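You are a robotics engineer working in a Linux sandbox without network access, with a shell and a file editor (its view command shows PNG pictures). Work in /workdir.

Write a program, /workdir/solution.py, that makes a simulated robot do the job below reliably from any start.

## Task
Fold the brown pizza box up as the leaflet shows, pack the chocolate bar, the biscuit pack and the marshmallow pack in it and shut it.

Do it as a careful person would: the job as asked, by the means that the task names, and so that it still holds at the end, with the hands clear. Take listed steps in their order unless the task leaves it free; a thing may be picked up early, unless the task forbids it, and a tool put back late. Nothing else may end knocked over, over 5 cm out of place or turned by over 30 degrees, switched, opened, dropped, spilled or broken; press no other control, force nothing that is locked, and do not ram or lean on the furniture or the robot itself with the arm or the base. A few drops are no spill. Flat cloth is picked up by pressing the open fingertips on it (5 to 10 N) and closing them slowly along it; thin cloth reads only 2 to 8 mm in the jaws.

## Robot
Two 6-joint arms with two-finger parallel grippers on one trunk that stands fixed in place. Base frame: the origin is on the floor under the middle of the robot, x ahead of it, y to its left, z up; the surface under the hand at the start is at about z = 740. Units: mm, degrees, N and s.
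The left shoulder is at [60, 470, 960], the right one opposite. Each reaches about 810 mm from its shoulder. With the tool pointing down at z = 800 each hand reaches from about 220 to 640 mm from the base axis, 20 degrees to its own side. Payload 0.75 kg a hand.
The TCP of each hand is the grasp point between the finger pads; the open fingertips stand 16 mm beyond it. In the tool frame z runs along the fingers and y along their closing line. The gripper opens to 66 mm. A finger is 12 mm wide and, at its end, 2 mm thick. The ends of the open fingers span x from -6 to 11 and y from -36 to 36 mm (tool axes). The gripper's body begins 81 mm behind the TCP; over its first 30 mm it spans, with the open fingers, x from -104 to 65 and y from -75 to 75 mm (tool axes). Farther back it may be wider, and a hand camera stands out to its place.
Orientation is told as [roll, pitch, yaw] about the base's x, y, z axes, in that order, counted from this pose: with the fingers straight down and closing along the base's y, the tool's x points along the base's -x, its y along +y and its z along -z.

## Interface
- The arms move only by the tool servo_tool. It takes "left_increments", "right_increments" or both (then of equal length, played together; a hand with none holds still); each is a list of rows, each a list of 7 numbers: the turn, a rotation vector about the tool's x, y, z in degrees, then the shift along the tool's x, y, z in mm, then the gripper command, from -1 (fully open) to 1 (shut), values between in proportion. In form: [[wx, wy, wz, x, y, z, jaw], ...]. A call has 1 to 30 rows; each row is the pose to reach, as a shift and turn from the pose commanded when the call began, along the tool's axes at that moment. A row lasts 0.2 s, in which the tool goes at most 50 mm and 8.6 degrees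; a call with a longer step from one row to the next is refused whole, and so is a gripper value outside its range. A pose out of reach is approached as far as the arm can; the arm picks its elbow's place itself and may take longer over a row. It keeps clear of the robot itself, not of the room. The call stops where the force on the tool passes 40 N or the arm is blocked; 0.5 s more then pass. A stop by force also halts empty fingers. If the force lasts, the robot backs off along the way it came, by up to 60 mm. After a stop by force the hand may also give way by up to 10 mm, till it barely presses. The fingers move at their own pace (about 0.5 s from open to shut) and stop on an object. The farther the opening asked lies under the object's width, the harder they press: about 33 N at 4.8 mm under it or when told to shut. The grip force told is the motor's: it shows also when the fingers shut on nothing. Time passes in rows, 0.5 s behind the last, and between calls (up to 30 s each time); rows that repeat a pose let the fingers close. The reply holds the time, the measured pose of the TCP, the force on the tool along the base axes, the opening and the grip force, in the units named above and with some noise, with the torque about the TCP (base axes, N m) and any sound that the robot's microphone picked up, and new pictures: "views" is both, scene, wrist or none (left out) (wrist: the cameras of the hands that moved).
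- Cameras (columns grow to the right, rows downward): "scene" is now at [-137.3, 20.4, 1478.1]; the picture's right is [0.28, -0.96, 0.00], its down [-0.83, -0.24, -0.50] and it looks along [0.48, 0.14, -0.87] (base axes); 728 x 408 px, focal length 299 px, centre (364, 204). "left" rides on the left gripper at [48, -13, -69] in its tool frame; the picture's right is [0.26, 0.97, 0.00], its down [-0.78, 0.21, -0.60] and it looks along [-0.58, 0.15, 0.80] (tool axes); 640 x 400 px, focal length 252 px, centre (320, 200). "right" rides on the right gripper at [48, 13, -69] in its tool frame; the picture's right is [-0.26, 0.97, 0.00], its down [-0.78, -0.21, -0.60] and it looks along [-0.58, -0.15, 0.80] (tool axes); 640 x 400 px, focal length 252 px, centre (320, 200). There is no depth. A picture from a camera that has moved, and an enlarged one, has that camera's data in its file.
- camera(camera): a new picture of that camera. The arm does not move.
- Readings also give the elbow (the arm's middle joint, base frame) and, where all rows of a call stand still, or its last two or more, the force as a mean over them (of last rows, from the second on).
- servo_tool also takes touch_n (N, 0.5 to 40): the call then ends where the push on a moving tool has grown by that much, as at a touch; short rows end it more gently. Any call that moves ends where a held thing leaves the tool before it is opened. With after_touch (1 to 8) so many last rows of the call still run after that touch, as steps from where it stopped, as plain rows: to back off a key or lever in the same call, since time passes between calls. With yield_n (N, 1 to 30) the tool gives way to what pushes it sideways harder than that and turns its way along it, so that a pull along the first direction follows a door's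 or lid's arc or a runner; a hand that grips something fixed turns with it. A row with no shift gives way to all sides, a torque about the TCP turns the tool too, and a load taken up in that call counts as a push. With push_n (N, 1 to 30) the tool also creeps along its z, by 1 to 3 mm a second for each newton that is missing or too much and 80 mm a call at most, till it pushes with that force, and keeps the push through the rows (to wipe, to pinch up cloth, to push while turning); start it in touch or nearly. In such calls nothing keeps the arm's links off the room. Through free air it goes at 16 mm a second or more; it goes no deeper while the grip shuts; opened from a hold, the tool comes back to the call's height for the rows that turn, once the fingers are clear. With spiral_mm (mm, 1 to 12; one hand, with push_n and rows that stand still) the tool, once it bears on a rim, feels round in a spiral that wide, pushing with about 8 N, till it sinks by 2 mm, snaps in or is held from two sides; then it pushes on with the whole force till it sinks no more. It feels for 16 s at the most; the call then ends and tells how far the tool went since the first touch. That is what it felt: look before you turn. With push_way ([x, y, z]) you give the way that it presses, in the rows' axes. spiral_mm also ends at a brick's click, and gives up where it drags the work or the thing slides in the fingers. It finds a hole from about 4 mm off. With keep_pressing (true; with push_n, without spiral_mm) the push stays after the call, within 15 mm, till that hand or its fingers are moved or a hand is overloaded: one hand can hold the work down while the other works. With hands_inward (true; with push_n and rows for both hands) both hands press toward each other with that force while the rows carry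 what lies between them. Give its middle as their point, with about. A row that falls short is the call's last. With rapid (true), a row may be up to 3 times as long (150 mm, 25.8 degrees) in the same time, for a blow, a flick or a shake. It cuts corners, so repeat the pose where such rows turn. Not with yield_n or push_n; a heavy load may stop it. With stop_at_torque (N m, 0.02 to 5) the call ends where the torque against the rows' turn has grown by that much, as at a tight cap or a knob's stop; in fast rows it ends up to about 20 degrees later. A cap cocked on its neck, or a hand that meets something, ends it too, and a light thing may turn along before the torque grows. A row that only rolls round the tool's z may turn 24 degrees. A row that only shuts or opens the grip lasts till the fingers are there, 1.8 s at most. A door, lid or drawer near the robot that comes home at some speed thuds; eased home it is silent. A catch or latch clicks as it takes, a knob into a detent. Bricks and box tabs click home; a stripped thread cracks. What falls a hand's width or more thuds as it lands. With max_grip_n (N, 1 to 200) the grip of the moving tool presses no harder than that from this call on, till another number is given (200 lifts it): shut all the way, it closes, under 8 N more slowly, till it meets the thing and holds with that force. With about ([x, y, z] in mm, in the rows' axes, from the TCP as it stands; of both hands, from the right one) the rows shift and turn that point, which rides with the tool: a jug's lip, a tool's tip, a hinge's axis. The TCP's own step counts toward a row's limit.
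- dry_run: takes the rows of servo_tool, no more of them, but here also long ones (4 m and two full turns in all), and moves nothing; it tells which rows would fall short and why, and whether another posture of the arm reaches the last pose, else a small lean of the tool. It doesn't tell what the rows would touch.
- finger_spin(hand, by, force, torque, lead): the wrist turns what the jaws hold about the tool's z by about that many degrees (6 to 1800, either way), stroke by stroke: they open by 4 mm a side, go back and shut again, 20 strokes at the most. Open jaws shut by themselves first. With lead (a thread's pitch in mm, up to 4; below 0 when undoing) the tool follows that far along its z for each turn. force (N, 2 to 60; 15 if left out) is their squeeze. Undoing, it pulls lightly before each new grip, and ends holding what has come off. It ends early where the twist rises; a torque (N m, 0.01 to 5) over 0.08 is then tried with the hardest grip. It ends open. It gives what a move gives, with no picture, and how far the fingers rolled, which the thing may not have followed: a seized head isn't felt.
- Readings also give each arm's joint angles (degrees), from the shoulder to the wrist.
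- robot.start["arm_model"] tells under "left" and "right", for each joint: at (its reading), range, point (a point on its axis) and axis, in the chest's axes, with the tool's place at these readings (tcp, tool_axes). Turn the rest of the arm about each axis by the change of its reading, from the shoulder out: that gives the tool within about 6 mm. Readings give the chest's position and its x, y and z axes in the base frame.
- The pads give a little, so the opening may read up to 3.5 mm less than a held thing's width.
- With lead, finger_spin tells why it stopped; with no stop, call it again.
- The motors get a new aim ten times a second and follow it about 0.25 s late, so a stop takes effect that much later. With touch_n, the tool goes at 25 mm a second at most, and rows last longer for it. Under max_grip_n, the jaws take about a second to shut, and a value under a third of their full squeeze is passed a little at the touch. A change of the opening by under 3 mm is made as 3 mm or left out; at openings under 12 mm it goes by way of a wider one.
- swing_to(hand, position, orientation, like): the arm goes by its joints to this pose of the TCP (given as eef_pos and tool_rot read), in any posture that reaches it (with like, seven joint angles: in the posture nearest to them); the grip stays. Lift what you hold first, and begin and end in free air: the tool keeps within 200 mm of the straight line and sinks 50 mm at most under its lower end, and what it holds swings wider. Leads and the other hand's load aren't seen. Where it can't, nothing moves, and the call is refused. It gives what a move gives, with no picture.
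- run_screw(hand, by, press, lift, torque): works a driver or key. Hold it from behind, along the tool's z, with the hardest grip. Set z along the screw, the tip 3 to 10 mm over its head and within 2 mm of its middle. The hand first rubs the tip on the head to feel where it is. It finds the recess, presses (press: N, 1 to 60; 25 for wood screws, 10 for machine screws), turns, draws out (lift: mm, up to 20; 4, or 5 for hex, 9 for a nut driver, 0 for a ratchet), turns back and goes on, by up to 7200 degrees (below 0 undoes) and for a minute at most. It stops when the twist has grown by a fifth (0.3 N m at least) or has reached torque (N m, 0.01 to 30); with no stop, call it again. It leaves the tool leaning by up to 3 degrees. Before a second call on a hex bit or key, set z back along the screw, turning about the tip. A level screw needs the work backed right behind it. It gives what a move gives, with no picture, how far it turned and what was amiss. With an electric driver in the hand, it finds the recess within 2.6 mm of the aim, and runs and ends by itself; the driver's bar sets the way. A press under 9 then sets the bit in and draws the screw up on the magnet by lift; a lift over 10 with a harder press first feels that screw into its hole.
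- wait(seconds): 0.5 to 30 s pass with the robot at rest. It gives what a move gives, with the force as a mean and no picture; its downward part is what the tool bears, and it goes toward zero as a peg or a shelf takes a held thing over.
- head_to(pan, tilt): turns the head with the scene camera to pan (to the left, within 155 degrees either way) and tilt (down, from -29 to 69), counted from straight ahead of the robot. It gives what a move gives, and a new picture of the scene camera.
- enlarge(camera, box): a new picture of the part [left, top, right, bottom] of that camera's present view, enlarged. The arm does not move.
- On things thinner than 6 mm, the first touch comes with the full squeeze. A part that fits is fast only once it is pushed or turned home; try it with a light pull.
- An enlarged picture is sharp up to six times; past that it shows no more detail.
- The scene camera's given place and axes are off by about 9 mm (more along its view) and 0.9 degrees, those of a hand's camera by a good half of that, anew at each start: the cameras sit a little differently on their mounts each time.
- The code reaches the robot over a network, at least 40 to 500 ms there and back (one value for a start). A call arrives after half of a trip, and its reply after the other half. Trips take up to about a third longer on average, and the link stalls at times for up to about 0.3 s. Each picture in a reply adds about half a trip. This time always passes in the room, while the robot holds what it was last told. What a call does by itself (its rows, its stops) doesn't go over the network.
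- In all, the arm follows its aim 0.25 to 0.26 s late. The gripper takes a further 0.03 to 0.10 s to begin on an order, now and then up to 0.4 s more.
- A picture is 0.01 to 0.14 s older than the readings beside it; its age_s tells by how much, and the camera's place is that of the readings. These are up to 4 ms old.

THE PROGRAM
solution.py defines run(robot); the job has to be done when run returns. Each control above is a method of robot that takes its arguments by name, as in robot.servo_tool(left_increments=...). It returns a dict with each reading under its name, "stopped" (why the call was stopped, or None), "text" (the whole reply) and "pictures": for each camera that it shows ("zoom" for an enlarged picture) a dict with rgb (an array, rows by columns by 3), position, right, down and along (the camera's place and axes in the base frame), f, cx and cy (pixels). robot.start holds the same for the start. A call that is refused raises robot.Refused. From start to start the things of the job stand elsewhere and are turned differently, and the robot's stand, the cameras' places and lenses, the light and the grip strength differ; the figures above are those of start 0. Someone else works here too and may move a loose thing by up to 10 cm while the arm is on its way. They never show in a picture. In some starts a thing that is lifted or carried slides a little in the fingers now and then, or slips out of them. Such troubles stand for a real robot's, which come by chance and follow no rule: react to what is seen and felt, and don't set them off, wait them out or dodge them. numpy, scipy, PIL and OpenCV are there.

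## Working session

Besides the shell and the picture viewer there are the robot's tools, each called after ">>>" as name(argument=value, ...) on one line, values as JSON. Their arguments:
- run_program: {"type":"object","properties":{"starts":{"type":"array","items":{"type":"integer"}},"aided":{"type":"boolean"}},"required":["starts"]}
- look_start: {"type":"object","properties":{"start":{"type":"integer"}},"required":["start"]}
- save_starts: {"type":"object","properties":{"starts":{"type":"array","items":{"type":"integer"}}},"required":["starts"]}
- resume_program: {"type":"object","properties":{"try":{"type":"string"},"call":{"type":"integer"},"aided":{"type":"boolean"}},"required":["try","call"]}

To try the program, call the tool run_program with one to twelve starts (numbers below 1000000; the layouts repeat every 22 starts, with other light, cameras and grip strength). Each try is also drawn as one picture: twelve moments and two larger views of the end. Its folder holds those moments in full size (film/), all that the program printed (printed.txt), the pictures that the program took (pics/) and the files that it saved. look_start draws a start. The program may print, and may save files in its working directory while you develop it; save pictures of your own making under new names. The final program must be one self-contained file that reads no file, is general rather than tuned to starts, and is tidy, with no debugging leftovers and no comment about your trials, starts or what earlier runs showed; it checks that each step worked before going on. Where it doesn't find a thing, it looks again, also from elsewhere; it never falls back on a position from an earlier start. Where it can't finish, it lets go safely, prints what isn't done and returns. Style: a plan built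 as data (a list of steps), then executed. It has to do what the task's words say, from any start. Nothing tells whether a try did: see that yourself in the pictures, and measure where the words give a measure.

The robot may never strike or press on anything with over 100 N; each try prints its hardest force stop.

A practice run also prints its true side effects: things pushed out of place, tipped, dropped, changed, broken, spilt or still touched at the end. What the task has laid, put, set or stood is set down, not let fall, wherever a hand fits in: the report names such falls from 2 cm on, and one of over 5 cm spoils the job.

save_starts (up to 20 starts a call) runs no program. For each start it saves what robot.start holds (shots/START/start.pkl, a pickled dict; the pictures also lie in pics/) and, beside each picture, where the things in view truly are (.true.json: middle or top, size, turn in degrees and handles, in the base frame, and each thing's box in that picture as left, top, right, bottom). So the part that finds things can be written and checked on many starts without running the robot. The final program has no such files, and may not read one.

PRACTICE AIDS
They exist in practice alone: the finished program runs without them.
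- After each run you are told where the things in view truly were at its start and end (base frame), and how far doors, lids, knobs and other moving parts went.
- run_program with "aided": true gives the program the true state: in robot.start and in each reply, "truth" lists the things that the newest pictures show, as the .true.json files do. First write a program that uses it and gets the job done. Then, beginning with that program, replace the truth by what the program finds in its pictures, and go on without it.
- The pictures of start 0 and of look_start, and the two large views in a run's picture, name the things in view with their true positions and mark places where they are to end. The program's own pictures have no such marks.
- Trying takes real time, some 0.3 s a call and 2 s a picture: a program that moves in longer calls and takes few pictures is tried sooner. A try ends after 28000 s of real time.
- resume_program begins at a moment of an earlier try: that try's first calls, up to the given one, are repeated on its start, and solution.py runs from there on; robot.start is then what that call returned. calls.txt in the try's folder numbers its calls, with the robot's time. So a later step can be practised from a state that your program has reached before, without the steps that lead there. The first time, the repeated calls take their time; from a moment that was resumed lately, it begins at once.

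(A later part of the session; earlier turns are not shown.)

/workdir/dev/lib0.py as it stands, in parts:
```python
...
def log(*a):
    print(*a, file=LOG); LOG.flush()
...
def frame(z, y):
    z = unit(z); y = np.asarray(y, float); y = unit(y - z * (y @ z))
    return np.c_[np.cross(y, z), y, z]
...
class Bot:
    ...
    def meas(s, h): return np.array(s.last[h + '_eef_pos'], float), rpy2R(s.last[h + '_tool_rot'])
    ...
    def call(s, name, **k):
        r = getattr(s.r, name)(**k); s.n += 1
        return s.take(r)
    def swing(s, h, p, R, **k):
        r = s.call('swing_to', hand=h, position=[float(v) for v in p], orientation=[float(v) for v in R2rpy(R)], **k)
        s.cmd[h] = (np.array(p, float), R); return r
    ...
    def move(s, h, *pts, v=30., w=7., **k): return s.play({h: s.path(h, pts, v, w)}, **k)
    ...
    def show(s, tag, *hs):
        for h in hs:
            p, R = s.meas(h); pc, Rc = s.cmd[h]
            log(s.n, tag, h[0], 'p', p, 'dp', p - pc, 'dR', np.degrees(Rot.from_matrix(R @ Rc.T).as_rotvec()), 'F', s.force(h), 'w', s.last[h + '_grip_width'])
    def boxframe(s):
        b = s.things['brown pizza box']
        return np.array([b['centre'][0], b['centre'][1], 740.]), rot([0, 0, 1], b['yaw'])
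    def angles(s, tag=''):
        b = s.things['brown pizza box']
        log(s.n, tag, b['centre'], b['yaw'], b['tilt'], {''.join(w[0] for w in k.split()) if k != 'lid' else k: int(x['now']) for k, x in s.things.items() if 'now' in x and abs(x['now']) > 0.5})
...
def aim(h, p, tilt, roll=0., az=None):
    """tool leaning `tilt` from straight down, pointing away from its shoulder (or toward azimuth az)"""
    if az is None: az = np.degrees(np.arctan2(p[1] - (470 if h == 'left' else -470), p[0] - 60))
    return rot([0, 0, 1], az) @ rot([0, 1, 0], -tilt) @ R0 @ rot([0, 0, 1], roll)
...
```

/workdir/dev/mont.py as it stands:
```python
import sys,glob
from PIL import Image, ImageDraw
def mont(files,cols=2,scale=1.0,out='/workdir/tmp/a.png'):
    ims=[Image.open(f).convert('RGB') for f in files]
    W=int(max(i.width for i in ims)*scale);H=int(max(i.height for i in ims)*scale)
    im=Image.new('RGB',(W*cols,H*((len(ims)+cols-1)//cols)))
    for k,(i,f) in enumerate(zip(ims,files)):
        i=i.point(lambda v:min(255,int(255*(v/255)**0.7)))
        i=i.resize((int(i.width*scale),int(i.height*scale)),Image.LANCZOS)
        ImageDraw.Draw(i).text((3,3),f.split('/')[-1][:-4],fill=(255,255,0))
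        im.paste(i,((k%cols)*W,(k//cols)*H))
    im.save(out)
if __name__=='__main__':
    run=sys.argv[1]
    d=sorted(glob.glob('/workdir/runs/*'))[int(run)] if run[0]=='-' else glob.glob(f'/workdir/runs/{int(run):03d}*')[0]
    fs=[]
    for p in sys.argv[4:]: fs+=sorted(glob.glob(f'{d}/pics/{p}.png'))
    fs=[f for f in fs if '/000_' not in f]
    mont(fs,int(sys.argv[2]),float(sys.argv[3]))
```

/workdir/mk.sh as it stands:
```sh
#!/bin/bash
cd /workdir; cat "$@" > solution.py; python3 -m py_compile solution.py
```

```bash
cd /workdir; d=$(ls -d runs/* | tail -1); cut -c1-200 $d/log.txt; python3 dev/mont.py -1 4 0.55 '*right'
```

```text
   STOP 5 stopped in row 5 (left hand): the force on the tool changed by as much as was asked; the commanded pose now li
5 touch l p [453.5  25.7 761.4] dp [-3.7  2.4  0. ] dR [ 0.6  0.7 -0.3] F [ 0.9 -0.9 -0.1] w 0.0
6 press l p [455.2  23.5 761.2] dp [-2.   0.2 14.8] dR [-0.   0.2 -0.3] F [-4.8  5.8 11.6] w 0.0
   STOP 9 stopped in row 8 (right hand): the force on the tool changed by as much as was asked; the commanded pose now l
9 touch r p [ 341.9 -100.8  767.6] dp [-0.6 -1.3  0. ] dR [-0.6  0.3  0.2] F [-0.8 -1.1  4.5] w 65.7
tip [155.6  61.3   1.3]
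10 (-6, 0) r p [ 346.1 -102.1  768.8] dp [-2.4 -2.6 -0.8] dR [-0.5  0.5 -0.1] F [-2.  -3.6  0.3] w 65.9
10  [476.0, -47.0, 741.0] -180.0 0 {}
11 (-12, 0) r p [ 352.9 -100.5  772.3] dp [-1.6 -1.   2.7] dR [-0.1  0.3 -0. ] F [-2.2 -4.4  1.7] w 65.9
11  [476.0, -47.0, 742.0] -180.0 0 {}
12 (-18, 0) r p [ 358.3 -101.1  772.2] dp [-2.2 -1.6  2.6] dR [-0.1  0.3 -0.1] F [-3.  -5.1  2.4] w 65.9
12  [476.0, -47.0, 742.0] -180.0 0 {}
13 (-24, 0) r p [ 364.5 -100.8  771.5] dp [-2.  -1.3  1.9] dR [-0.2  0.3 -0.1] F [-2.3 -3.8  1.2] w 65.9
13  [476.0, -47.0, 742.0] -180.0 0 {}
14 (-24, 4) r p [ 363.9 -101.9  771.4] dp [-2.6 -2.4 -2.2] dR [-0.5  0.5 -0.1] F [-1.8 -2.6 -0.8] w 65.9
14  [476.0, -47.0, 742.0] -180.0 0 {}
15 (-24, 8) r p [ 363.2 -103.2  771.3] dp [-3.3 -3.7 -6.3] dR [-0.9  0.8 -0.1] F [-0.9 -0.4 -2.7] w 65.9
15  [476.0, -47.0, 742.0] -180.0 0 {}
16 (-25, 12) r p [ 363.3 -104.6  771.8] dp [-4.2 -5.1 -9.8] dR [-1.3  1.  -0. ] F [-0.6 -0.9 -2.6] w 65.9
16  [476.0, -47.0, 742.0] -180.0 0 {}
17 (-27, 18) r p [ 364.4 -104.5  776.6] dp [ -5.1  -5.  -11. ] dR [-1.4  1.2 -0.1] F [-0.8 -0.1 -3.6] w 65.9
17  [476.0, -47.0, 742.0] -180.0 0 {}
18 (-30, 24) r p [ 367.9 -104.5  782.3] dp [ -4.6  -5.  -11.3] dR [-1.5  1.2 -0. ] F [ 0.5  0.5 -4.1] w 65.9
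18  [476.0, -47.0, 742.0] -180.0 0 {}
19 45 r p [ 381.7 -103.4  791.5] dp [-3.6 -3.9 -7.6] dR [-1.1  1.  -0.1] F [-0.5 -1.8 -2.6] w 65.9
19  [476.0, -47.0, 742.0] -180.0 0 {}
20 60 r p [ 388.8 -103.7  796.5] dp [-3.7 -4.2 -8.1] dR [-1.1  1.  -0.1] F [-0.7 -1.7 -2.9] w 65.9
20  [476.0, -47.0, 742.0] -180.0 0 {}
21 75 r p [ 397.6 -102.2  803.2] dp [-3.4 -2.7 -4.9] dR [-0.7  0.7 -0.1] F [-1.8 -2.6 -1.7] w 65.9
21  [476.0, -47.0, 742.0] -180.0 0 {}
22 90 r p [ 408.1 -101.3  810.5] dp [-1.9 -1.8  1.2] dR [-0.2  0.4 -0.1] F [-4.  -4.   0.8] w 65.9
22  [476.0, -47.0, 742.0] -180.0 0 {}
23 rel [476.0, -47.0, 742.0] -180.0 0 {}
25 30s [476.0, -47.0, 742.0] -180.0 0 {}
```

View /workdir/tmp/a.png

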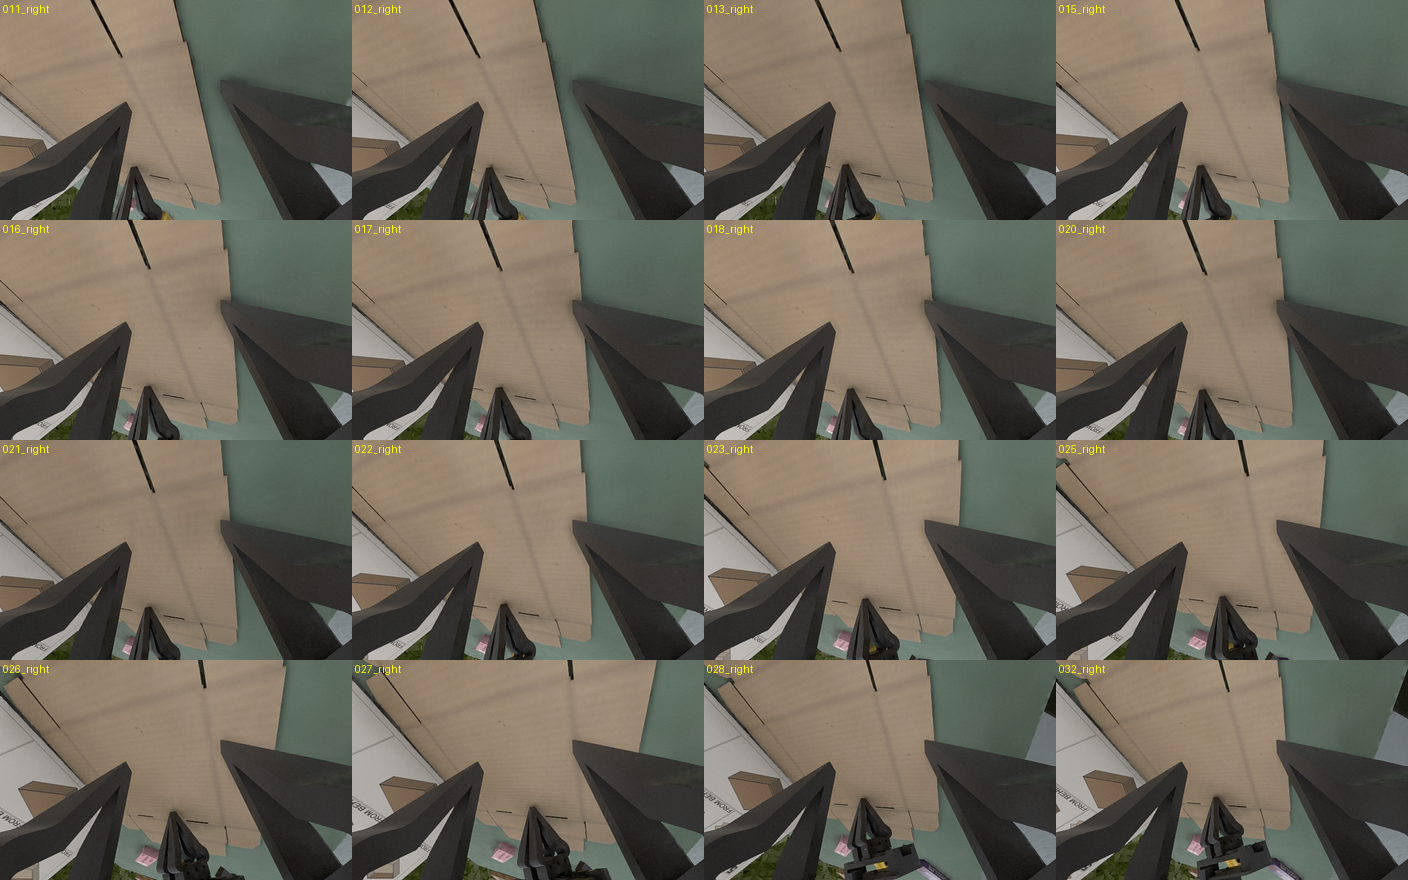

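```bash
cd /workdir; cat > dev/e4.py <<'E'
def main(b):
    c,B=b.boxframe()
    W=lambda *P: c+B@np.array(P,float)
    def tcp(P,R,y=0): return W(*P)-R@[2.5,y,16]
    pic=b.call('head_to',pan=0,tilt=55)['pictures']['scene']
    RL=aim('left',W(0,-60,0),35)
    b.move('right',([330,-250,1000],))
    b.swing('left',tcp((10,-60,80),RL),RL)
    b.move('left',(tcp((10,-60,30),RL),None,1))
    b.move('left',(tcp((10,-60,-20),RL),),v=5,touch_n=4); b.show('touch','left')
    b.move('left',(b.cmd['left'][0]-[0,0,20],)); b.show('press','left')
    for tilt in (20,40,5):
        t=np.radians(tilt)
        R=frame(B@[-np.sin(t),0,-np.cos(t)],B@[1,0,0])
        b.swing('right',tcp((150,60,80),R,33),R)
        b.move('right',(tcp((150,60,30),R,33),None,-1))
        b.move('right',(tcp((150,60,-20),R,33),),v=5,touch_n=2); b.show('touch','right')
        p0=b.cmd['right'][0]-[0,0,3]; log('tip',B.T@(b.meas('right')[0]+R@[2.5,33,16]-c))
        for d in ((-10,0),(-20,0),(-28,0),(-28,8),(-28,14),(-29,20),(-31,26)):
            b.move('right',(p0+B@[d[0],0,d[1]],),v=3,views='wrist' if d[0]<-15 else None); b.show(str(d),'right'); b.angles()
        if b.things['right side']['now']>5: break
    for a in (45,60,75,90):
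        x,z=91.5+35*np.cos(np.radians(a)),35*np.sin(np.radians(a))
        b.move('right',(tcp((x-8,60,z+5),R,33),),v=5,views='wrist'); b.show(str(a),'right'); b.angles()
    b.move('right',(tcp((135,60,70),R,33),),v=8,views='wrist'); b.angles('rel')
    b.call('wait',seconds=30); b.call('camera',camera='right'); b.angles('30s')
E
./mk.sh dev/lib0.py dev/e4.py; python3 dev/fake.py 3
```

```text
start 3 calls 43
```

>>> run_program(starts=[3], aided=true)

```text
start 3: the program ran to its end; ended at 99 s after 43 calls; force stops 0; side effects: none; picture: runs/009_start3/film.png
truly, at the start (base frame, mm): brown pizza box middle [472.0, -42.0, 741.0], turned -180.0 degrees; chocolate bar middle [362.0, 315.0, 748.0], turned -61.0 degrees; brown pizza box inside top [472.0, -44.0, 743.0], turned -180.0 degrees; biscuit pack middle [511.0, 312.0, 751.0], turned -92.0 degrees; marshmallow pack middle [621.0, 256.0, 751.0], turned 51.0 degrees; brown pizza box right side middle [355.0, -43.0, 741.0], turned to 0.0 degrees (shut 90.0, open 0.0); brown pizza box right back ear middle [356.0, -165.0, 741.0], turned to 0.0 degrees (shut 90.0, open 0.0); brown pizza box back wall middle [473.0, -165.0, 741.0], turned to -0.0 degrees (shut 90.0, open 0.0); brown pizza box right front ear middle [354.0, 79.0, 741.0], turned to -0.0 degrees (shut 90.0, open 0.0); brown pizza box right lid wing middle [367.0, -286.0, 741.0], turned to 0.0 degrees (shut 90.0, open 0.0); brown pizza box front wall middle [471.0, 80.0, 741.0], turned to -0.0 degrees (shut 90.0, open 0.0); brown pizza box inner wall middle [471.0, 137.0, 741.0], turned to 0.0 degrees (shut 90.0, open 0.0); brown pizza box wall top middle [471.0, 109.0, 741.0], turned to -0.0 degrees (shut 90.0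, open 0.0); brown pizza box lid middle [474.0, -282.0, 741.0], turned to -0.0 degrees (shut 90.0, open 0.0); brown pizza box left side middle [589.0, -41.0, 741.0], turned to 0.0 degrees (shut 90.0, open 0.0); brown pizza box left back ear middle [590.0, -163.0, 741.0], turned to 0.0 degrees (shut 90.0, open 0.0)
truly, at the end (base frame, mm): brown pizza box middle [488.0, -49.0, 742.0], turned -178.0 degrees; chocolate bar middle [362.0, 315.0, 748.0], turned -61.0 degrees; brown pizza box inside top [488.0, -51.0, 743.0], turned -178.0 degrees; biscuit pack middle [511.0, 312.0, 751.0], turned -92.0 degrees; marshmallow pack middle [621.0, 256.0, 751.0], turned 51.0 degrees; brown pizza box front wall middle [484.0, 73.0, 742.0], turned to 0.0 degrees (shut 90.0, open 0.0); brown pizza box wall top middle [483.0, 102.0, 742.0], turned to 0.0 degrees (shut 90.0, open 0.0); brown pizza box right side middle [371.0, -53.0, 742.0], turned to 0.2 degrees (shut 90.0, open 0.0); brown pizza box right front ear middle [367.0, 69.0, 742.0], turned to 0.0 degrees (shut 90.0, open 0.0); brown pizza box right back ear middle [376.0, -175.0, 742.0], turned to 0.0 degrees (shut 90.0, open 0.0); brown pizza box inner wall middle [482.0, 130.0, 742.0], turned to -0.0 degrees (shut 90.0, open 0.0); brown pizza box left front ear middle [601.0, 78.0, 742.0], turned to 0.0 degrees (shut 90.0, open 0.0); brown pizza box left side middle [605.0, -45.0, 742.0], turned to 0.0 degrees (shut 90.0, open 0.0); brown pizza box back wall middle [492.0, -171.0, 742.0], turned to -0.0 degrees (shut 90.0, open 0.0); brown pizza box right lid wing middle [390.0, -295.0, 742.0], turned to 0.0 degrees (shut 90.0, open 0.0); brown pizza box lid middle [497.0, -288.0, 741.0], turned to 0.0 degrees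 (shut 90.0, open 0.0)
truly, parts that move: brown pizza box right side turns from 90 (shut) to 0 (open) degrees: 0 at the start, 0 to 0.2 on the way, 0.2 at the end; brown pizza box right back ear turns from 90 (shut) to 0 (open) degrees: 0 at the start, 0 to 0 on the way, 0 at the end; brown pizza box back wall turns from 90 (shut) to 0 (open) degrees: -0 at the start, -0.1 to -0 on the way, -0 at the end; brown pizza box right front ear turns from 90 (shut) to 0 (open) degrees: -0 at the start, -0 to -0 on the way, 0 at the end; brown pizza box right lid wing turns from 90 (shut) to 0 (open) degrees: 0 at the start, 0 to 0 on the way, 0 at the end; brown pizza box front wall turns from 90 (shut) to 0 (open) degrees: -0 at the start, -0 to -0 on the way, 0 at the end; brown pizza box inner wall turns from 90 (shut) to 0 (open) degrees: 0 at the start, 0 to 0 on the way, -0 at the end; brown pizza box wall top turns from 90 (shut) to 0 (open) degrees: -0 at the start, -0 to -0 on the way, 0 at the end
```

```bash
cd /workdir; d=$(ls -d runs/* | tail -1); cut -c1-200 $d/log.txt; python3 dev/mont.py -1 6 0.4 '*right'
```

```text
   STOP 5 stopped in row 5 (left hand): the force on the tool changed by as much as was asked; the commanded pose now li
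5 touch l p [453.5  25.7 761.4] dp [-3.7  2.4  0. ] dR [ 0.6  0.8 -0.3] F [0.3 1.1 2.1] w 0.0
6 press l p [456.9  21.5 761. ] dp [-0.3 -1.8 19.6] dR [-0.5 -0.2 -0.3] F [-6.3  7.6 16.5] w 0.0
   STOP 9 stopped in row 7 (right hand): the force on the tool changed by as much as was asked; the commanded pose now l
9 touch r p [ 346.2 -100.7  767.7] dp [-1.3 -1.2  0. ] dR [-0.8  0.1  0.4] F [0.7 2.3 4.1] w 65.8
tip [151.3  61.2   1.4]
10 (-10, 0) r p [ 351.4 -103.7  767.5] dp [-6.1 -4.2  2.8] dR [-0.9  0.7  0.6] F [-5.4 -6.5  5.2] w 65.9
10  [477.0, -49.0, 742.0] -180.0 0 {}
11 (-20, 0) r p [ 356.3 -100.   767.4] dp [-11.2  -0.5   2.7] dR [-1.   0.9  1.4] F [-8.1 -6.6  8. ] w 65.9
11  [477.0, -49.0, 742.0] -180.0 0 {}
12 (-28, 0) r p [365.6 -99.  767.6] dp [-9.9  0.5  2.9] dR [-0.8  0.7  0.7] F [-5.7 -5.1  3.7] w 65.9
12  [482.0, -46.0, 742.0] -178.0 0 {}
13 (-28, 8) r p [ 366.3 -102.2  767.7] dp [-9.2 -2.7 -5. ] dR [-1.4  1.   0.5] F [-2.9 -2.  -1.5] w 65.9
13  [482.0, -48.0, 742.0] -178.0 0 {}
14 (-28, 14) r p [ 366.3 -104.6  767.6] dp [ -9.2  -5.1 -11.1] dR [-1.9  1.3  0.3] F [ 0.   2.2 -4.8] w 65.9
14  [481.0, -49.0, 742.0] -177.0 0 {}
15 (-29, 20) r p [ 369.7 -107.2  772.3] dp [ -6.8  -7.7 -12.4] dR [-2.1  1.3  0.1] F [-0.2  0.6 -5. ] w 65.9
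15  [481.0, -49.0, 742.0] -177.0 0 {}
16 (-31, 26) r p [ 371.2 -106.4  779.3] dp [ -7.3  -6.9 -11.4] dR [-2.1  1.3  0.1] F [ 0.1  0.6 -3.2] w 65.9
16  [481.0, -49.0, 742.0] -177.0 0 {}
   STOP 19 stopped in row 7 (right hand): the force on the tool changed by as much as was asked; the commanded pose now l
19 touch r p [ 335.4 -102.7  775.7] dp [-1.6 -3.2  0. ] dR [-1.1  0.3  0.3] F [ 0.4 -0.6  2.7] w 65.4
tip [151.6  63.2   2.2]
20 (-10, 0) r p [ 344.1 -104.4  775.7] dp [-2.9 -4.9  3. ] dR [-0.7  0.4 -0.4] F [-2.8 -3.8  3. ] w 65.9
20  [481.0, -49.0, 742.0] -177.0 0 {}
21 (-20, 0) r p [ 348.2 -101.2  775.9] dp [-8.8 -1.7  3.2] dR [-1.   0.4  0.8] F [-6.4 -4.1  7.6] w 65.9
21  [481.0, -49.0, 742.0] -177.0 0 {}
22 (-28, 0) r p [ 357.8 -101.2  775.9] dp [-7.2 -1.7  3.2] dR [-0.7  0.3  0.4] F [-4.1 -2.9  3.8] w 65.9
22  [487.0, -49.0, 742.0] -178.0 0 {}
23 (-28, 8) r p [ 359.1 -102.6  775.7] dp [-5.9 -3.1 -5. ] dR [-1.1  0.7  0.5] F [ 0.3  1.  -1.4] w 65.7
23  [488.0, -49.0, 742.0] -178.0 0 {}
24 (-28, 14) r p [ 359.8 -104.7  777.5] dp [-5.2 -5.2 -9.2] dR [-1.7  1.   0.3] F [ 1.3  1.6 -4.3] w 65.9
24  [488.0, -49.0, 742.0] -178.0 0 {}
25 (-29, 20) r p [ 361.5 -104.9  783.9] dp [-4.5 -5.4 -8.8] dR [-1.5  0.9  0.3] F [ 1.   1.5 -3.6] w 65.9
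25  [488.0, -49.0, 742.0] -178.0 0 {}
26 (-31, 26) r p [ 362.4 -105.8  789.2] dp [-5.6 -6.3 -9.5] dR [-1.7  1.   0.4] F [ 0.8  0.8 -3.8] w 65.9
26  [488.0, -49.0, 742.0] -178.0 0 {}
   STOP 29 stopped in row 8 (right hand): the force on the tool changed by as much as was asked; the commanded pose now l
29 touch r p [ 351.3 -100.6  758.3] dp [-2.2 -1.1  0. ] dR [-0.3  0.4  0.3] F [-0.1 -0.5  0.9] w 65.9
tip [152.2  61.1  -0.5]
30 (-10, 0) r p [ 359.5 -100.2  758.6] dp [-4.  -0.7  3.3] dR [-0.1  0.3  0.1] F [-4.  -4.   1.4] w 65.9
30  [488.0, -49.0, 742.0] -178.0 0 {}
31 (-20, 0) r p [ 370.2 -101.1  758.4] dp [-3.3 -1.6  3.1] dR [-0.1  0.4 -0. ] F [-4.  -4.5  1. ] w 65.9
31  [488.0, -49.0, 742.0] -178.0 0 {}
32 (-28, 0) r p [375.7 -98.6 758.2] dp [-5.8  0.9  2.9] dR [-0.1  0.5  0.4] F [-5.4 -5.8  2.6] w 65.9
32  [488.0, -49.0, 742.0] -178.0 0 {}
33 (-28, 8) r p [ 377.  -102.6  758.1] dp [-4.5 -3.1 -5.2] dR [-0.7  1.  -0. ] F [-1.7 -1.5 -1. ] w 65.9
33  [488.0, -49.0, 742.0] -178.0 0 {}
34 (-28, 14) r p [ 376.2 -103.9  758.5] dp [ -5.3  -4.4 -10.8] dR [-1.1  1.2 -0. ] F [ 0.9  1.8 -3.9] w 65.9
34  [488.0, -49.0, 742.0] -178.0 0 {}
35 (-29, 20) r p [ 376.5 -104.2  763.2] dp [ -6.   -4.7 -12.1] dR [-1.4  1.3 -0. ] F [ 0.6 -0.7 -5.3] w 65.9
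35  [488.0, -49.0, 742.0] -178.0 0 {}
36 (-31, 26) r p [ 377.6 -104.4  769.1] dp [ -6.9  -4.9 -12.2] dR [-1.4  1.3 -0. ] F [-0.7  0.6 -3. ] w 65.9
36  [488.0, -49.0, 742.0] -178.0 0 {}
37 45 r p [ 388.8 -103.6  779.1] dp [-6.4 -4.1 -9.5] dR [-1.3  1.1 -0. ] F [-0.8 -0.5 -2.8] w 65.9
37  [488.0, -49.0, 742.0] -178.0 0 {}
38 60 r p [ 396.8 -102.3  786.6] dp [-5.7 -2.8 -7.5] dR [-1.   0.9 -0. ] F [-1.4 -1.  -2.1] w 65.9
38  [488.0, -49.0, 742.0] -178.0 0 {}
39 75 r p [ 406.2 -101.2  795.3] dp [-4.7 -1.7 -2.3] dR [-0.5  0.5 -0. ] F [-3.6 -3.4 -0.2] w 65.9
39  [488.0, -49.0, 742.0] -178.0 0 {}
40 90 r p [414.4 -99.1 800.5] dp [-5.6  0.4  1.7] dR [-0.3  0.3  0.6] F [-5.  -6.1  1. ] w 65.9
40  [488.0, -49.0, 742.0] -178.0 0 {}
41 rel [488.0, -49.0, 742.0] -178.0 0 {}
43 30s [488.0, -49.0, 742.0] -178.0 0 {}
```

View /workdir/tmp/a.png

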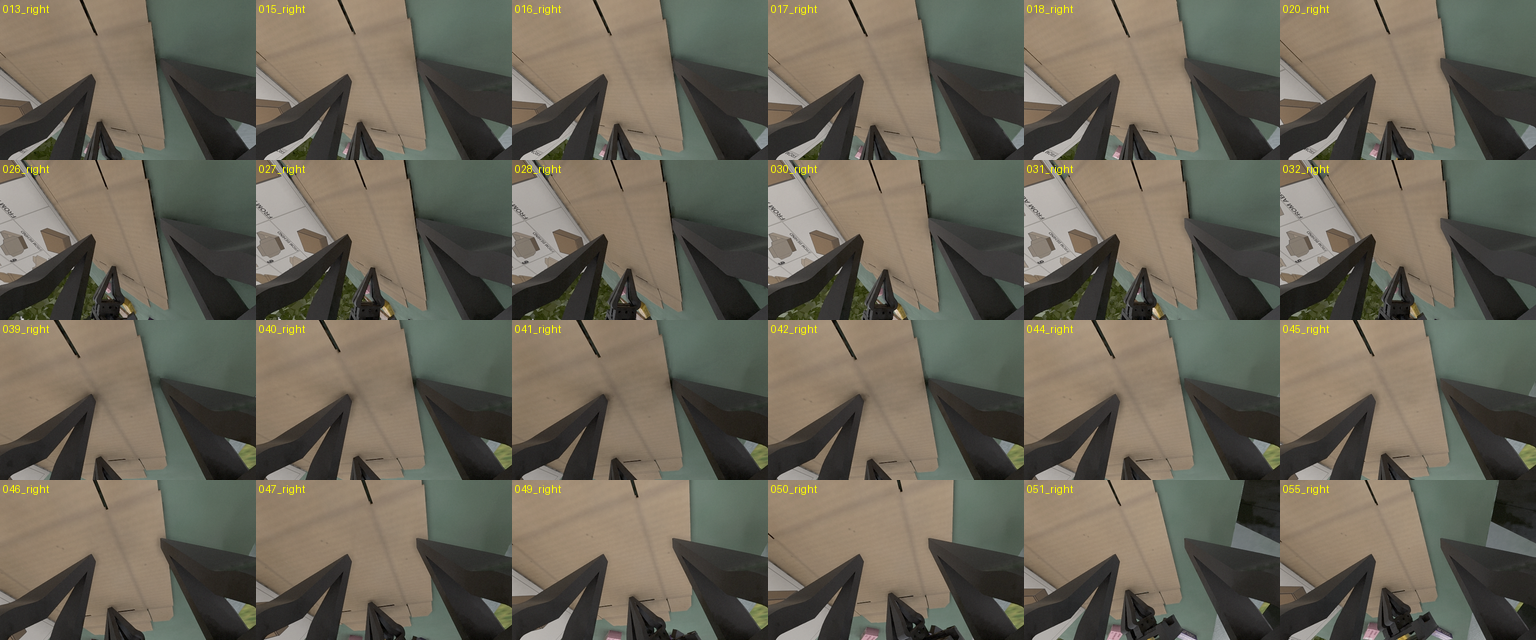

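```bash
cd /workdir
cat > dev/e5.py <<'E'
def main(b):
    c,B=b.boxframe()
    W=lambda *P: c+B@np.array(P,float)
    def tcp(P,R,y=0): return W(*P)-R@[2.5,y,16]
    pic=b.call('head_to',pan=0,tilt=55)['pictures']['scene']
    RL=aim('left',W(0,0,0),40,az=-60)
    b.move('right',([330,-300,1000],))
    b.swing('left',tcp((-20,-5,80),RL),RL)
    b.move('left',(tcp((-20,-5,30),RL),None,1))
    b.move('left',(tcp((-20,-5,-20),RL),),v=5,touch_n=4); b.show('touch','left')
    b.move('left',(b.cmd['left'][0]-[0,0,22],)); b.show('press','left')
    for tilt in (20,):
        t=np.radians(tilt)
        R=frame(B@[-np.sin(t),-0.3,-np.cos(t)],B@[np.cos(t),0,-np.sin(t)])
        b.swing('right',tcp((150,10,80),R,33),R)
        b.move('right',(tcp((150,10,30),R,33),None,-1))
        b.move('right',(tcp((150,10,-20),R,33),),v=5,touch_n=2); b.show('touch','right')
        p0=b.cmd['right'][0]-[0,0,3]; log('tip',B.T@(b.meas('right')[0]+R@[2.5,33,16]-c))
        for d in ((-20,0),(-30,0),(-42,0),(-42,8),(-42,14),(-42,20),(-42,26)):
            b.move('right',(p0+B@[d[0],0,d[1]],),v=3,views='wrist'); b.show(str(d),'right','left'); b.angles()
        if b.things['right side']['now']>5: break
    for a in (45,60,75,90):
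        x,z=91.5+35*np.cos(np.radians(a)),35*np.sin(np.radians(a))
        b.move('right',(tcp((x-15,10,z+5),R,33),),v=5,views='wrist'); b.show(str(a),'right'); b.angles()
    b.move('right',(tcp((135,10,70),R,33),),v=8,views='wrist'); b.angles('rel')
    b.call('wait',seconds=30); b.call('camera',camera='right'); b.angles('30s')
E
./mk.sh dev/lib0.py dev/e5.py; python3 dev/fake.py 3
```

```text
start 3 calls 23
```

>>> run_program(starts=[3], aided=true)

```text
start 3: the program ran to its end; ended at 67 s after 23 calls; force stops 0; side effects: treat box is still touched; picture: runs/010_start3/film.png
truly, at the start (base frame, mm): brown pizza box middle [472.0, -42.0, 741.0], turned -180.0 degrees; chocolate bar middle [362.0, 315.0, 748.0], turned -61.0 degrees; brown pizza box inside top [472.0, -44.0, 743.0], turned -180.0 degrees; biscuit pack middle [511.0, 312.0, 751.0], turned -92.0 degrees; marshmallow pack middle [621.0, 256.0, 751.0], turned 51.0 degrees; brown pizza box right side middle [355.0, -43.0, 741.0], turned to 0.0 degrees (shut 90.0, open 0.0); brown pizza box right back ear middle [356.0, -165.0, 741.0], turned to 0.0 degrees (shut 90.0, open 0.0); brown pizza box back wall middle [473.0, -165.0, 741.0], turned to -0.0 degrees (shut 90.0, open 0.0); brown pizza box right front ear middle [354.0, 79.0, 741.0], turned to -0.0 degrees (shut 90.0, open 0.0); brown pizza box right lid wing middle [367.0, -286.0, 741.0], turned to 0.0 degrees (shut 90.0, open 0.0); brown pizza box front wall middle [471.0, 80.0, 741.0], turned to -0.0 degrees (shut 90.0, open 0.0); brown pizza box inner wall middle [471.0, 137.0, 741.0], turned to 0.0 degrees (shut 90.0, open 0.0); brown pizza box wall top middle [471.0, 109.0, 741.0], turned to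 -0.0 degrees (shut 90.0, open 0.0); brown pizza box lid middle [474.0, -282.0, 741.0], turned to -0.0 degrees (shut 90.0, open 0.0); brown pizza box left side middle [589.0, -41.0, 741.0], turned to 0.0 degrees (shut 90.0, open 0.0); brown pizza box left back ear middle [590.0, -163.0, 741.0], turned to 0.0 degrees (shut 90.0, open 0.0)
truly, at the end (base frame, mm): brown pizza box middle [499.0, -48.0, 742.0], turned -180.0 degrees; chocolate bar middle [362.0, 315.0, 748.0], turned -61.0 degrees; brown pizza box inside top [499.0, -49.0, 743.0], turned -180.0 degrees; biscuit pack middle [511.0, 312.0, 751.0], turned -92.0 degrees; marshmallow pack middle [621.0, 256.0, 751.0], turned 51.0 degrees; brown pizza box right side middle [381.0, -48.0, 742.0], turned to 0.4 degrees (shut 90.0, open 0.0); brown pizza box front wall middle [498.0, 75.0, 742.0], turned to 0.0 degrees (shut 90.0, open 0.0); brown pizza box left side middle [616.0, -48.0, 742.0], turned to 0.1 degrees (shut 90.0, open 0.0); brown pizza box wall top middle [498.0, 103.0, 742.0], turned to -0.0 degrees (shut 90.0, open 0.0); brown pizza box back wall middle [499.0, -170.0, 741.0], turned to -0.0 degrees (shut 90.0, open 0.0); brown pizza box right back ear middle [382.0, -170.0, 742.0], turned to 0.0 degrees (shut 90.0, open 0.0); brown pizza box right front ear middle [381.0, 75.0, 742.0], turned to 0.0 degrees (shut 90.0, open 0.0); brown pizza box inner wall middle [498.0, 132.0, 742.0], turned to -0.0 degrees (shut 90.0, open 0.0); brown pizza box left front ear middle [615.0, 75.0, 742.0], turned to -0.0 degrees (shut 90.0, open 0.0); brown pizza box left back ear middle [616.0, -169.0, 742.0], turned to 0.0 degrees (shut 90.0, open 0.0); brown pizza box right lid wing middle [392.0, -291.0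, 742.0], turned to 0.0 degrees (shut 90.0, open 0.0)
truly, parts that move: brown pizza box right side turns from 90 (shut) to 0 (open) degrees: 0 at the start, 0 to 0.4 on the way, 0.4 at the end; brown pizza box right back ear turns from 90 (shut) to 0 (open) degrees: 0 at the start, 0 to 0 on the way, 0 at the end; brown pizza box back wall turns from 90 (shut) to 0 (open) degrees: -0 at the start, -0 to -0 on the way, -0 at the end; brown pizza box right front ear turns from 90 (shut) to 0 (open) degrees: -0 at the start, -0 to -0 on the way, 0 at the end; brown pizza box right lid wing turns from 90 (shut) to 0 (open) degrees: 0 at the start, 0 to 0 on the way, 0 at the end; brown pizza box front wall turns from 90 (shut) to 0 (open) degrees: -0 at the start, -0 to -0 on the way, 0 at the end; brown pizza box inner wall turns from 90 (shut) to 0 (open) degrees: 0 at the start, 0 to 0 on the way, -0 at the end; brown pizza box wall top turns from 90 (shut) to 0 (open) degrees: -0 at the start, -0 to -0 on the way, -0 at the end
```

```bash
cd /workdir; d=$(ls -d runs/* | tail -1); cut -c1-200 $d/log.txt; python3 dev/mont.py -1 5 0.45 '*right'
```

```text
   STOP 5 stopped in row 4 (left hand): the force on the tool changed by as much as was asked; the commanded pose now li
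5 touch l p [485.  -26.5 761.9] dp [-2.8  3.3  0. ] dR [0.7 0.7 0.1] F [ 1.4 -1.6  0.6] w 0.0
6 press l p [488.2 -30.6 761.5] dp [ 0.4 -0.8 21.6] dR [-0.3 -0.2  0.1] F [-6.1  6.6 14. ] w 0.0
   STOP 9 stopped in row 7 (right hand): the force on the tool changed by as much as was asked; the commanded pose now l
9 touch r p [346.4 -55.6 769.6] dp [-1.1 -1.4  0. ] dR [-0.6  0.1  0.1] F [0.2 1.7 3.8] w 65.8
tip [151.1  11.4   3.2]
10 (-20, 0) r p [359.6 -56.5 769.4] dp [-7.9 -2.3  2.8] dR [-0.9  0.7  0.6] F [-5.  -5.8  4.4] w 65.9
10 (-20, 0) l p [489.  -31.8 761.7] dp [ 1.2 -2.  21.8] dR [-0.4 -0.3  0.1] F [-2.1  3.5  0. ] w 0.0
10  [479.0, -49.0, 742.0] -180.0 0 {}
11 (-30, 0) r p [368.1 -54.  769.4] dp [-9.4  0.2  2.8] dR [-0.8  0.7  0.7] F [-5.8 -5.1  3.5] w 65.9
11 (-30, 0) l p [489.1 -31.9 762.1] dp [ 1.3 -2.1 22.2] dR [-0.4 -0.2 -0. ] F [ 1.2 -1.6 -0.1] w 0.0
11  [488.0, -46.0, 742.0] -180.0 0 {}
12 (-42, 0) r p [379.2 -54.7 769.4] dp [-10.3  -0.5   2.8] dR [-0.9  0.8  0.7] F [-5.6 -4.6  3.2] w 65.9
12 (-42, 0) l p [489.  -31.8 761.9] dp [ 1.2 -2.  22. ] dR [-0.4 -0.3  0.1] F [ 0.3 -1.6 -0.6] w 0.0
12  [499.0, -48.0, 742.0] -180.0 0 {}
13 (-42, 8) r p [379.3 -56.2 769. ] dp [-10.2  -2.   -5.6] dR [-1.3  1.2  0.5] F [-2.8 -1.1 -0.8] w 65.9
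13 (-42, 8) l p [489.  -31.8 761.9] dp [ 1.2 -2.  22. ] dR [-0.4 -0.3  0.1] F [ 2.1 -1.2  0.6] w 0.0
13  [499.0, -48.0, 742.0] -180.0 0 {}
14 (-42, 14) r p [379.7 -58.9 768.8] dp [ -9.8  -4.7 -11.8] dR [-2.   1.6  0.3] F [ 0.2  1.9 -4.2] w 65.9
14 (-42, 14) l p [488.9 -31.8 761.9] dp [ 1.1 -2.  22. ] dR [-0.4 -0.3  0.1] F [ 1.  -1.1  0.4] w 0.0
14  [499.0, -48.0, 742.0] -180.0 0 {}
15 (-42, 20) r p [382.8 -61.6 773.8] dp [ -6.7  -7.4 -12.8] dR [-2.1  1.5  0.1] F [ 1.2  1.1 -4.3] w 65.9
15 (-42, 20) l p [488.9 -31.8 761.9] dp [ 1.1 -2.  22. ] dR [-0.4 -0.3  0.1] F [ 1.4 -1.7  0.6] w 0.0
15  [499.0, -48.0, 742.0] -180.0 0 {}
16 (-42, 26) r p [382.8 -61.9 780. ] dp [ -6.7  -7.7 -12.6] dR [-2.2  1.6  0.1] F [ 0.5  0.2 -4.1] w 65.9
16 (-42, 26) l p [488.9 -31.8 761.9] dp [ 1.1 -2.  22. ] dR [-0.4 -0.3  0.1] F [ 1.2 -1.4 -0.8] w 0.0
16  [499.0, -48.0, 741.0] -180.0 0 {}
17 45 r p [389.3 -60.8 785.2] dp [ -7.   -6.6 -10.9] dR [-2.   1.6  0.2] F [-0.3 -1.1 -3.8] w 65.9
17  [499.0, -48.0, 741.0] -180.0 0 {}
18 60 r p [396.7 -60.7 790.7] dp [ -6.8  -6.5 -11. ] dR [-2.   1.6  0.1] F [-0.9 -1.  -2.9] w 65.9
18  [499.0, -48.0, 741.0] -180.0 0 {}
19 75 r p [405.3 -59.9 797.2] dp [-6.7 -5.7 -8. ] dR [-1.7  1.4  0.2] F [-1.5 -1.2 -2.2] w 65.9
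19  [499.0, -48.0, 741.0] -180.0 0 {}
20 90 r p [416.6 -58.4 805.9] dp [-4.4 -4.2 -0.5] dR [-1.1  0.9  0.1] F [-3.9 -3.7  1. ] w 65.9
20  [499.0, -48.0, 741.0] -180.0 0 {}
21 rel [499.0, -48.0, 741.0] -180.0 0 {}
23 30s [499.0, -48.0, 742.0] -180.0 0 {}
```

View /workdir/tmp/a.png

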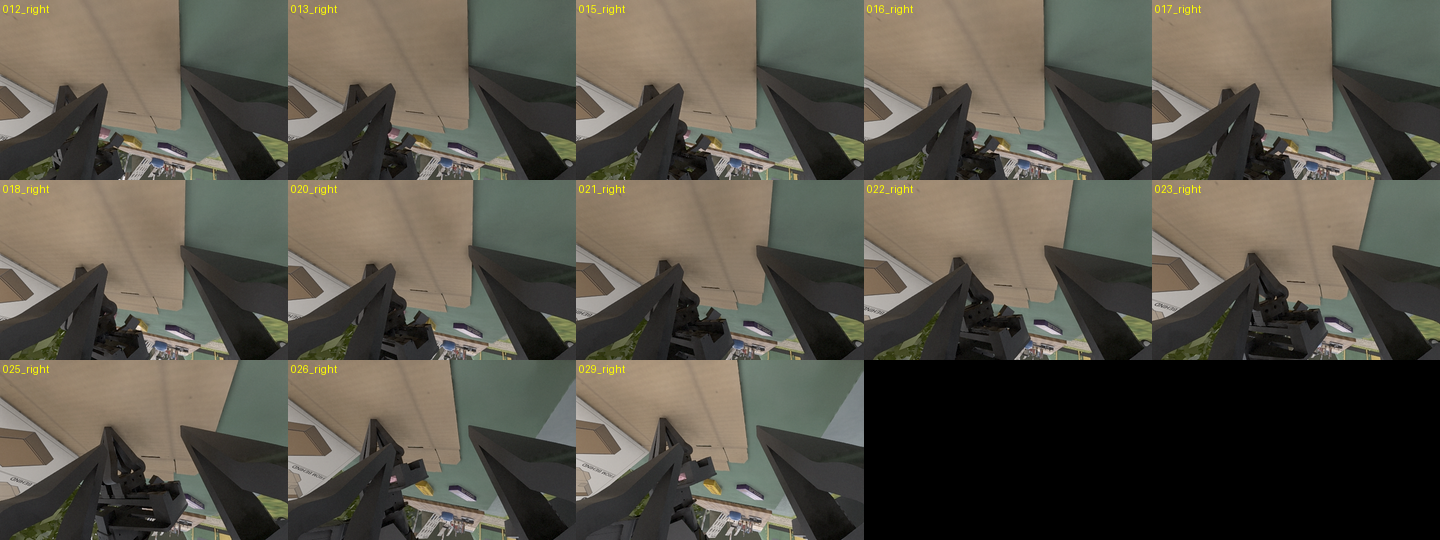

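```bash
cd /workdir
python3 - <<'E'
s=open('dev/e5.py').read()
s=s.replace("""    b.move('left',(b.cmd['left'][0]-[0,0,22],)); b.show('press','left')
""","""    r=b.move('left',(None,),(None,),(None,),(None,),(None,),push_n=15,push_way=list(RL.T@[0,0,-1]),keep_pressing=True); b.show('press','left'); log(r['text'].split('head pan')[1][:300], r['stopped'])
""").replace("((-20,0),(-30,0),(-42,0),(-42,8),(-42,14),(-42,20),(-42,26))","((-20,0),(-36,0),(-36,8),(-36,14),(-36,20),(-38,26))")
open('dev/e5.py','w').write(s)
E
./mk.sh dev/lib0.py dev/e5.py; python3 dev/fake.py 3
```

```text
start 3 calls 22
```

>>> run_program(starts=[3], aided=true)

```text
start 3: the program ran to its end; ended at 67 s after 22 calls; force stops 0; side effects: treat box is still touched; picture: runs/011_start3/film.png
truly, at the start (base frame, mm): brown pizza box middle [472.0, -42.0, 741.0], turned -180.0 degrees; chocolate bar middle [362.0, 315.0, 748.0], turned -61.0 degrees; brown pizza box inside top [472.0, -44.0, 743.0], turned -180.0 degrees; biscuit pack middle [511.0, 312.0, 751.0], turned -92.0 degrees; marshmallow pack middle [621.0, 256.0, 751.0], turned 51.0 degrees; brown pizza box right side middle [355.0, -43.0, 741.0], turned to 0.0 degrees (shut 90.0, open 0.0); brown pizza box right back ear middle [356.0, -165.0, 741.0], turned to 0.0 degrees (shut 90.0, open 0.0); brown pizza box back wall middle [473.0, -165.0, 741.0], turned to -0.0 degrees (shut 90.0, open 0.0); brown pizza box right front ear middle [354.0, 79.0, 741.0], turned to -0.0 degrees (shut 90.0, open 0.0); brown pizza box right lid wing middle [367.0, -286.0, 741.0], turned to 0.0 degrees (shut 90.0, open 0.0); brown pizza box front wall middle [471.0, 80.0, 741.0], turned to -0.0 degrees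 (shut 90.0, open 0.0); brown pizza box inner wall middle [471.0, 137.0, 741.0], turned to 0.0 degrees (shut 90.0, open 0.0); brown pizza box wall top middle [471.0, 109.0, 741.0], turned to -0.0 degrees (shut 90.0, open 0.0); brown pizza box lid middle [474.0, -282.0, 741.0], turned to -0.0 degrees (shut 90.0, open 0.0); brown pizza box left side middle [589.0, -41.0, 741.0], turned to 0.0 degrees (shut 90.0, open 0.0); brown pizza box left back ear middle [590.0, -163.0, 741.0], turned to 0.0 degrees (shut 90.0, open 0.0)
truly, at the end (base frame, mm): brown pizza box middle [484.0, -50.0, 741.0], turned -180.0 degrees; chocolate bar middle [362.0, 315.0, 748.0], turned -61.0 degrees; brown pizza box inside top [484.0, -52.0, 743.0], turned -180.0 degrees; biscuit pack middle [511.0, 312.0, 751.0], turned -92.0 degrees; marshmallow pack middle [621.0, 256.0, 751.0], turned 51.0 degrees; brown pizza box right side middle [367.0, -51.0, 742.0], turned to 1.1 degrees (shut 90.0, open 0.0); brown pizza box front wall middle [484.0, 72.0, 742.0], turned to 0.0 degrees (shut 90.0, open 0.0); brown pizza box left side middle [602.0, -50.0, 742.0], turned to 0.2 degrees (shut 90.0, open 0.0); brown pizza box wall top middle [484.0, 101.0, 742.0], turned to -0.0 degrees (shut 90.0, open 0.0); brown pizza box back wall middle [485.0, -172.0, 741.0], turned to 0.0 degrees (shut 90.0, open 0.0); brown pizza box right back ear middle [368.0, -172.0, 742.0], turned to 0.0 degrees (shut 90.0, open 0.0); brown pizza box left front ear middle [601.0, 73.0, 742.0], turned to 0.0 degrees (shut 90.0, open 0.0); brown pizza box right front ear middle [367.0, 72.0, 742.0], turned to 0.0 degrees (shut 90.0, open 0.0); brown pizza box inner wall middle [484.0, 129.0, 742.0], turned to -0.0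 degrees (shut 90.0, open 0.0); brown pizza box left back ear middle [602.0, -171.0, 742.0], turned to 0.0 degrees (shut 90.0, open 0.0); brown pizza box right lid wing middle [378.0, -293.0, 742.0], turned to 0.0 degrees (shut 90.0, open 0.0)
truly, parts that move: brown pizza box right side turns from 90 (shut) to 0 (open) degrees: 0 at the start, 0 to 1.9 on the way, 1.1 at the end; brown pizza box right back ear turns from 90 (shut) to 0 (open) degrees: 0 at the start, 0 to 0 on the way, 0 at the end; brown pizza box back wall turns from 90 (shut) to 0 (open) degrees: -0 at the start, -0 to -0 on the way, 0 at the end; brown pizza box right front ear turns from 90 (shut) to 0 (open) degrees: -0 at the start, -0 to -0 on the way, 0 at the end; brown pizza box right lid wing turns from 90 (shut) to 0 (open) degrees: 0 at the start, 0 to 0 on the way, 0 at the end; brown pizza box front wall turns from 90 (shut) to 0 (open) degrees: -0 at the start, -0 to -0 on the way, 0 at the end; brown pizza box inner wall turns from 90 (shut) to 0 (open) degrees: 0 at the start, 0 to 0 on the way, -0 at the end; brown pizza box wall top turns from 90 (shut) to 0 (open) degrees: -0 at the start, -0 to -0 on the way, -0 at the end
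```

```bash
cd /workdir; d=$(ls -d runs/* | tail -1); cut -c1-200 $d/log.txt; python3 dev/mont.py -1 4 0.5 '*right'
```

```text
   STOP 5 stopped in row 4 (left hand): the force on the tool changed by as much as was asked; the commanded pose now li
5 touch l p [483.3 -25.3 762. ] dp [-4.5  4.5  0. ] dR [1.1 1.  0.2] F [-0.2  0.1 -0.1] w 0.0
6 press l p [488.1 -31.3 761.4] dp [ 0.3 -1.5 -0.6] dR [-0.3 -0.2  0.1] F [-6.3  7.  14.4] w 0.0
, tilt: [-0.1, 55.1] None
   STOP 9 stopped in row 7 (right hand): the force on the tool changed by as much as was asked; the commanded pose now l
9 touch r p [345.9 -56.8 769.3] dp [-1.6 -2.6  0. ] dR [-0.5  0.6 -0.3] F [0.  0.6 1.1] w 65.7
tip [151.6  12.6   2.9]
10 (-20, 0) r p [359.2 -57.1 769.3] dp [-8.3 -2.9  3. ] dR [-0.9  0.6  0.7] F [-6.8 -8.3  7.4] w 65.9
10 (-20, 0) l p [489.8 -33.  761.2] dp [ 2.  -3.2 -0.8] dR [-0.7 -0.5  0.2] F [-5.5  6.9 14.7] w 0.0
10  [479.0, -50.0, 741.0] -179.0 0 {}
11 (-36, 0) r p [363.1 -52.2 768.9] dp [-20.4   2.    2.6] dR [-1.4  0.9  1.9] F [-12.5 -12.1  12.6] w 65.9
11 (-36, 0) l p [492.8 -32.2 761.2] dp [ 5.  -2.4 -0.8] dR [-1.  -0.9  0.4] F [-5.1  5.9 15.1] w 0.0
11  [482.0, -49.0, 741.0] 180.0 0 {}
12 (-36, 8) r p [364.3 -52.4 769.4] dp [-19.2   1.8  -4.9] dR [-1.3  1.4  1.3] F [-7.2 -3.1 -0.1] w 65.9
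12 (-36, 8) l p [493.8 -32.3 761.4] dp [ 6.  -2.5 -0.6] dR [-1.  -1.   0.4] F [-3.   3.9 14.8] w 0.0
12  [483.0, -49.0, 741.0] 180.0 0 {'rs': 0}
13 (-36, 14) r p [364.6 -53.4 769.6] dp [-18.9   0.8 -10.7] dR [-1.6  1.7  1. ] F [-4.1  0.7 -3.6] w 65.9
13 (-36, 14) l p [494.1 -32.4 761.4] dp [ 6.3 -2.6 -0.6] dR [-1.1 -1.1  0.4] F [-2.4  2.1 13.9] w 0.0
13  [483.0, -49.0, 741.0] 180.0 0 {'rs': 1}
14 (-36, 20) r p [365.8 -55.7 771.2] dp [-17.7  -1.5 -15.1] dR [-2.1  1.9  1. ] F [-3.7  0.7 -4.5] w 65.9
14 (-36, 20) l p [494.5 -32.9 761.2] dp [ 6.7 -3.1 -0.8] dR [-1.2 -1.1  0.4] F [-2.7  4.4 14.2] w 0.0
14  [484.0, -50.0, 741.0] -180.0 0 {'rs': 1}
15 (-38, 26) r p [379.1 -62.7 779.1] dp [ -6.4  -8.5 -13.2] dR [-1.9  1.6  0. ] F [ 0.2 -0.6 -3.8] w 65.9
15 (-38, 26) l p [494.7 -33.  761.2] dp [ 6.9 -3.2 -0.8] dR [-1.2 -1.1  0.5] F [-3.   3.7 15.7] w 0.0
15  [484.0, -50.0, 741.0] -180.0 0 {'rs': 1}
16 45 r p [390.1 -60.1 787.7] dp [-6.2 -5.9 -8.4] dR [-1.5  1.2  0.1] F [-2.2 -1.6 -1.9] w 65.9
16  [484.0, -50.0, 741.0] -180.0 0 {'rs': 1}
17 60 r p [397.  -60.4 792.5] dp [-6.5 -6.2 -9.2] dR [-1.6  1.3  0. ] F [-0.4 -1.  -2. ] w 65.9
17  [484.0, -50.0, 741.0] -180.0 0 {'rs': 1}
18 75 r p [405.5 -59.4 799.2] dp [-6.5 -5.2 -6. ] dR [-1.3  1.   0.1] F [-1.7 -1.8 -0.9] w 65.9
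18  [484.0, -50.0, 741.0] -180.0 0 {'rs': 1}
19 90 r p [416.5 -58.3 807.3] dp [-4.5 -4.1  0.9] dR [-0.7  0.7  0.1] F [-3.4 -4.8  1.1] w 65.9
19  [484.0, -50.0, 741.0] -180.0 0 {'rs': 1}
20 rel [484.0, -50.0, 741.0] -180.0 0 {'rs': 1}
22 30s [484.0, -50.0, 741.0] -180.0 0 {'rs': 1}
```

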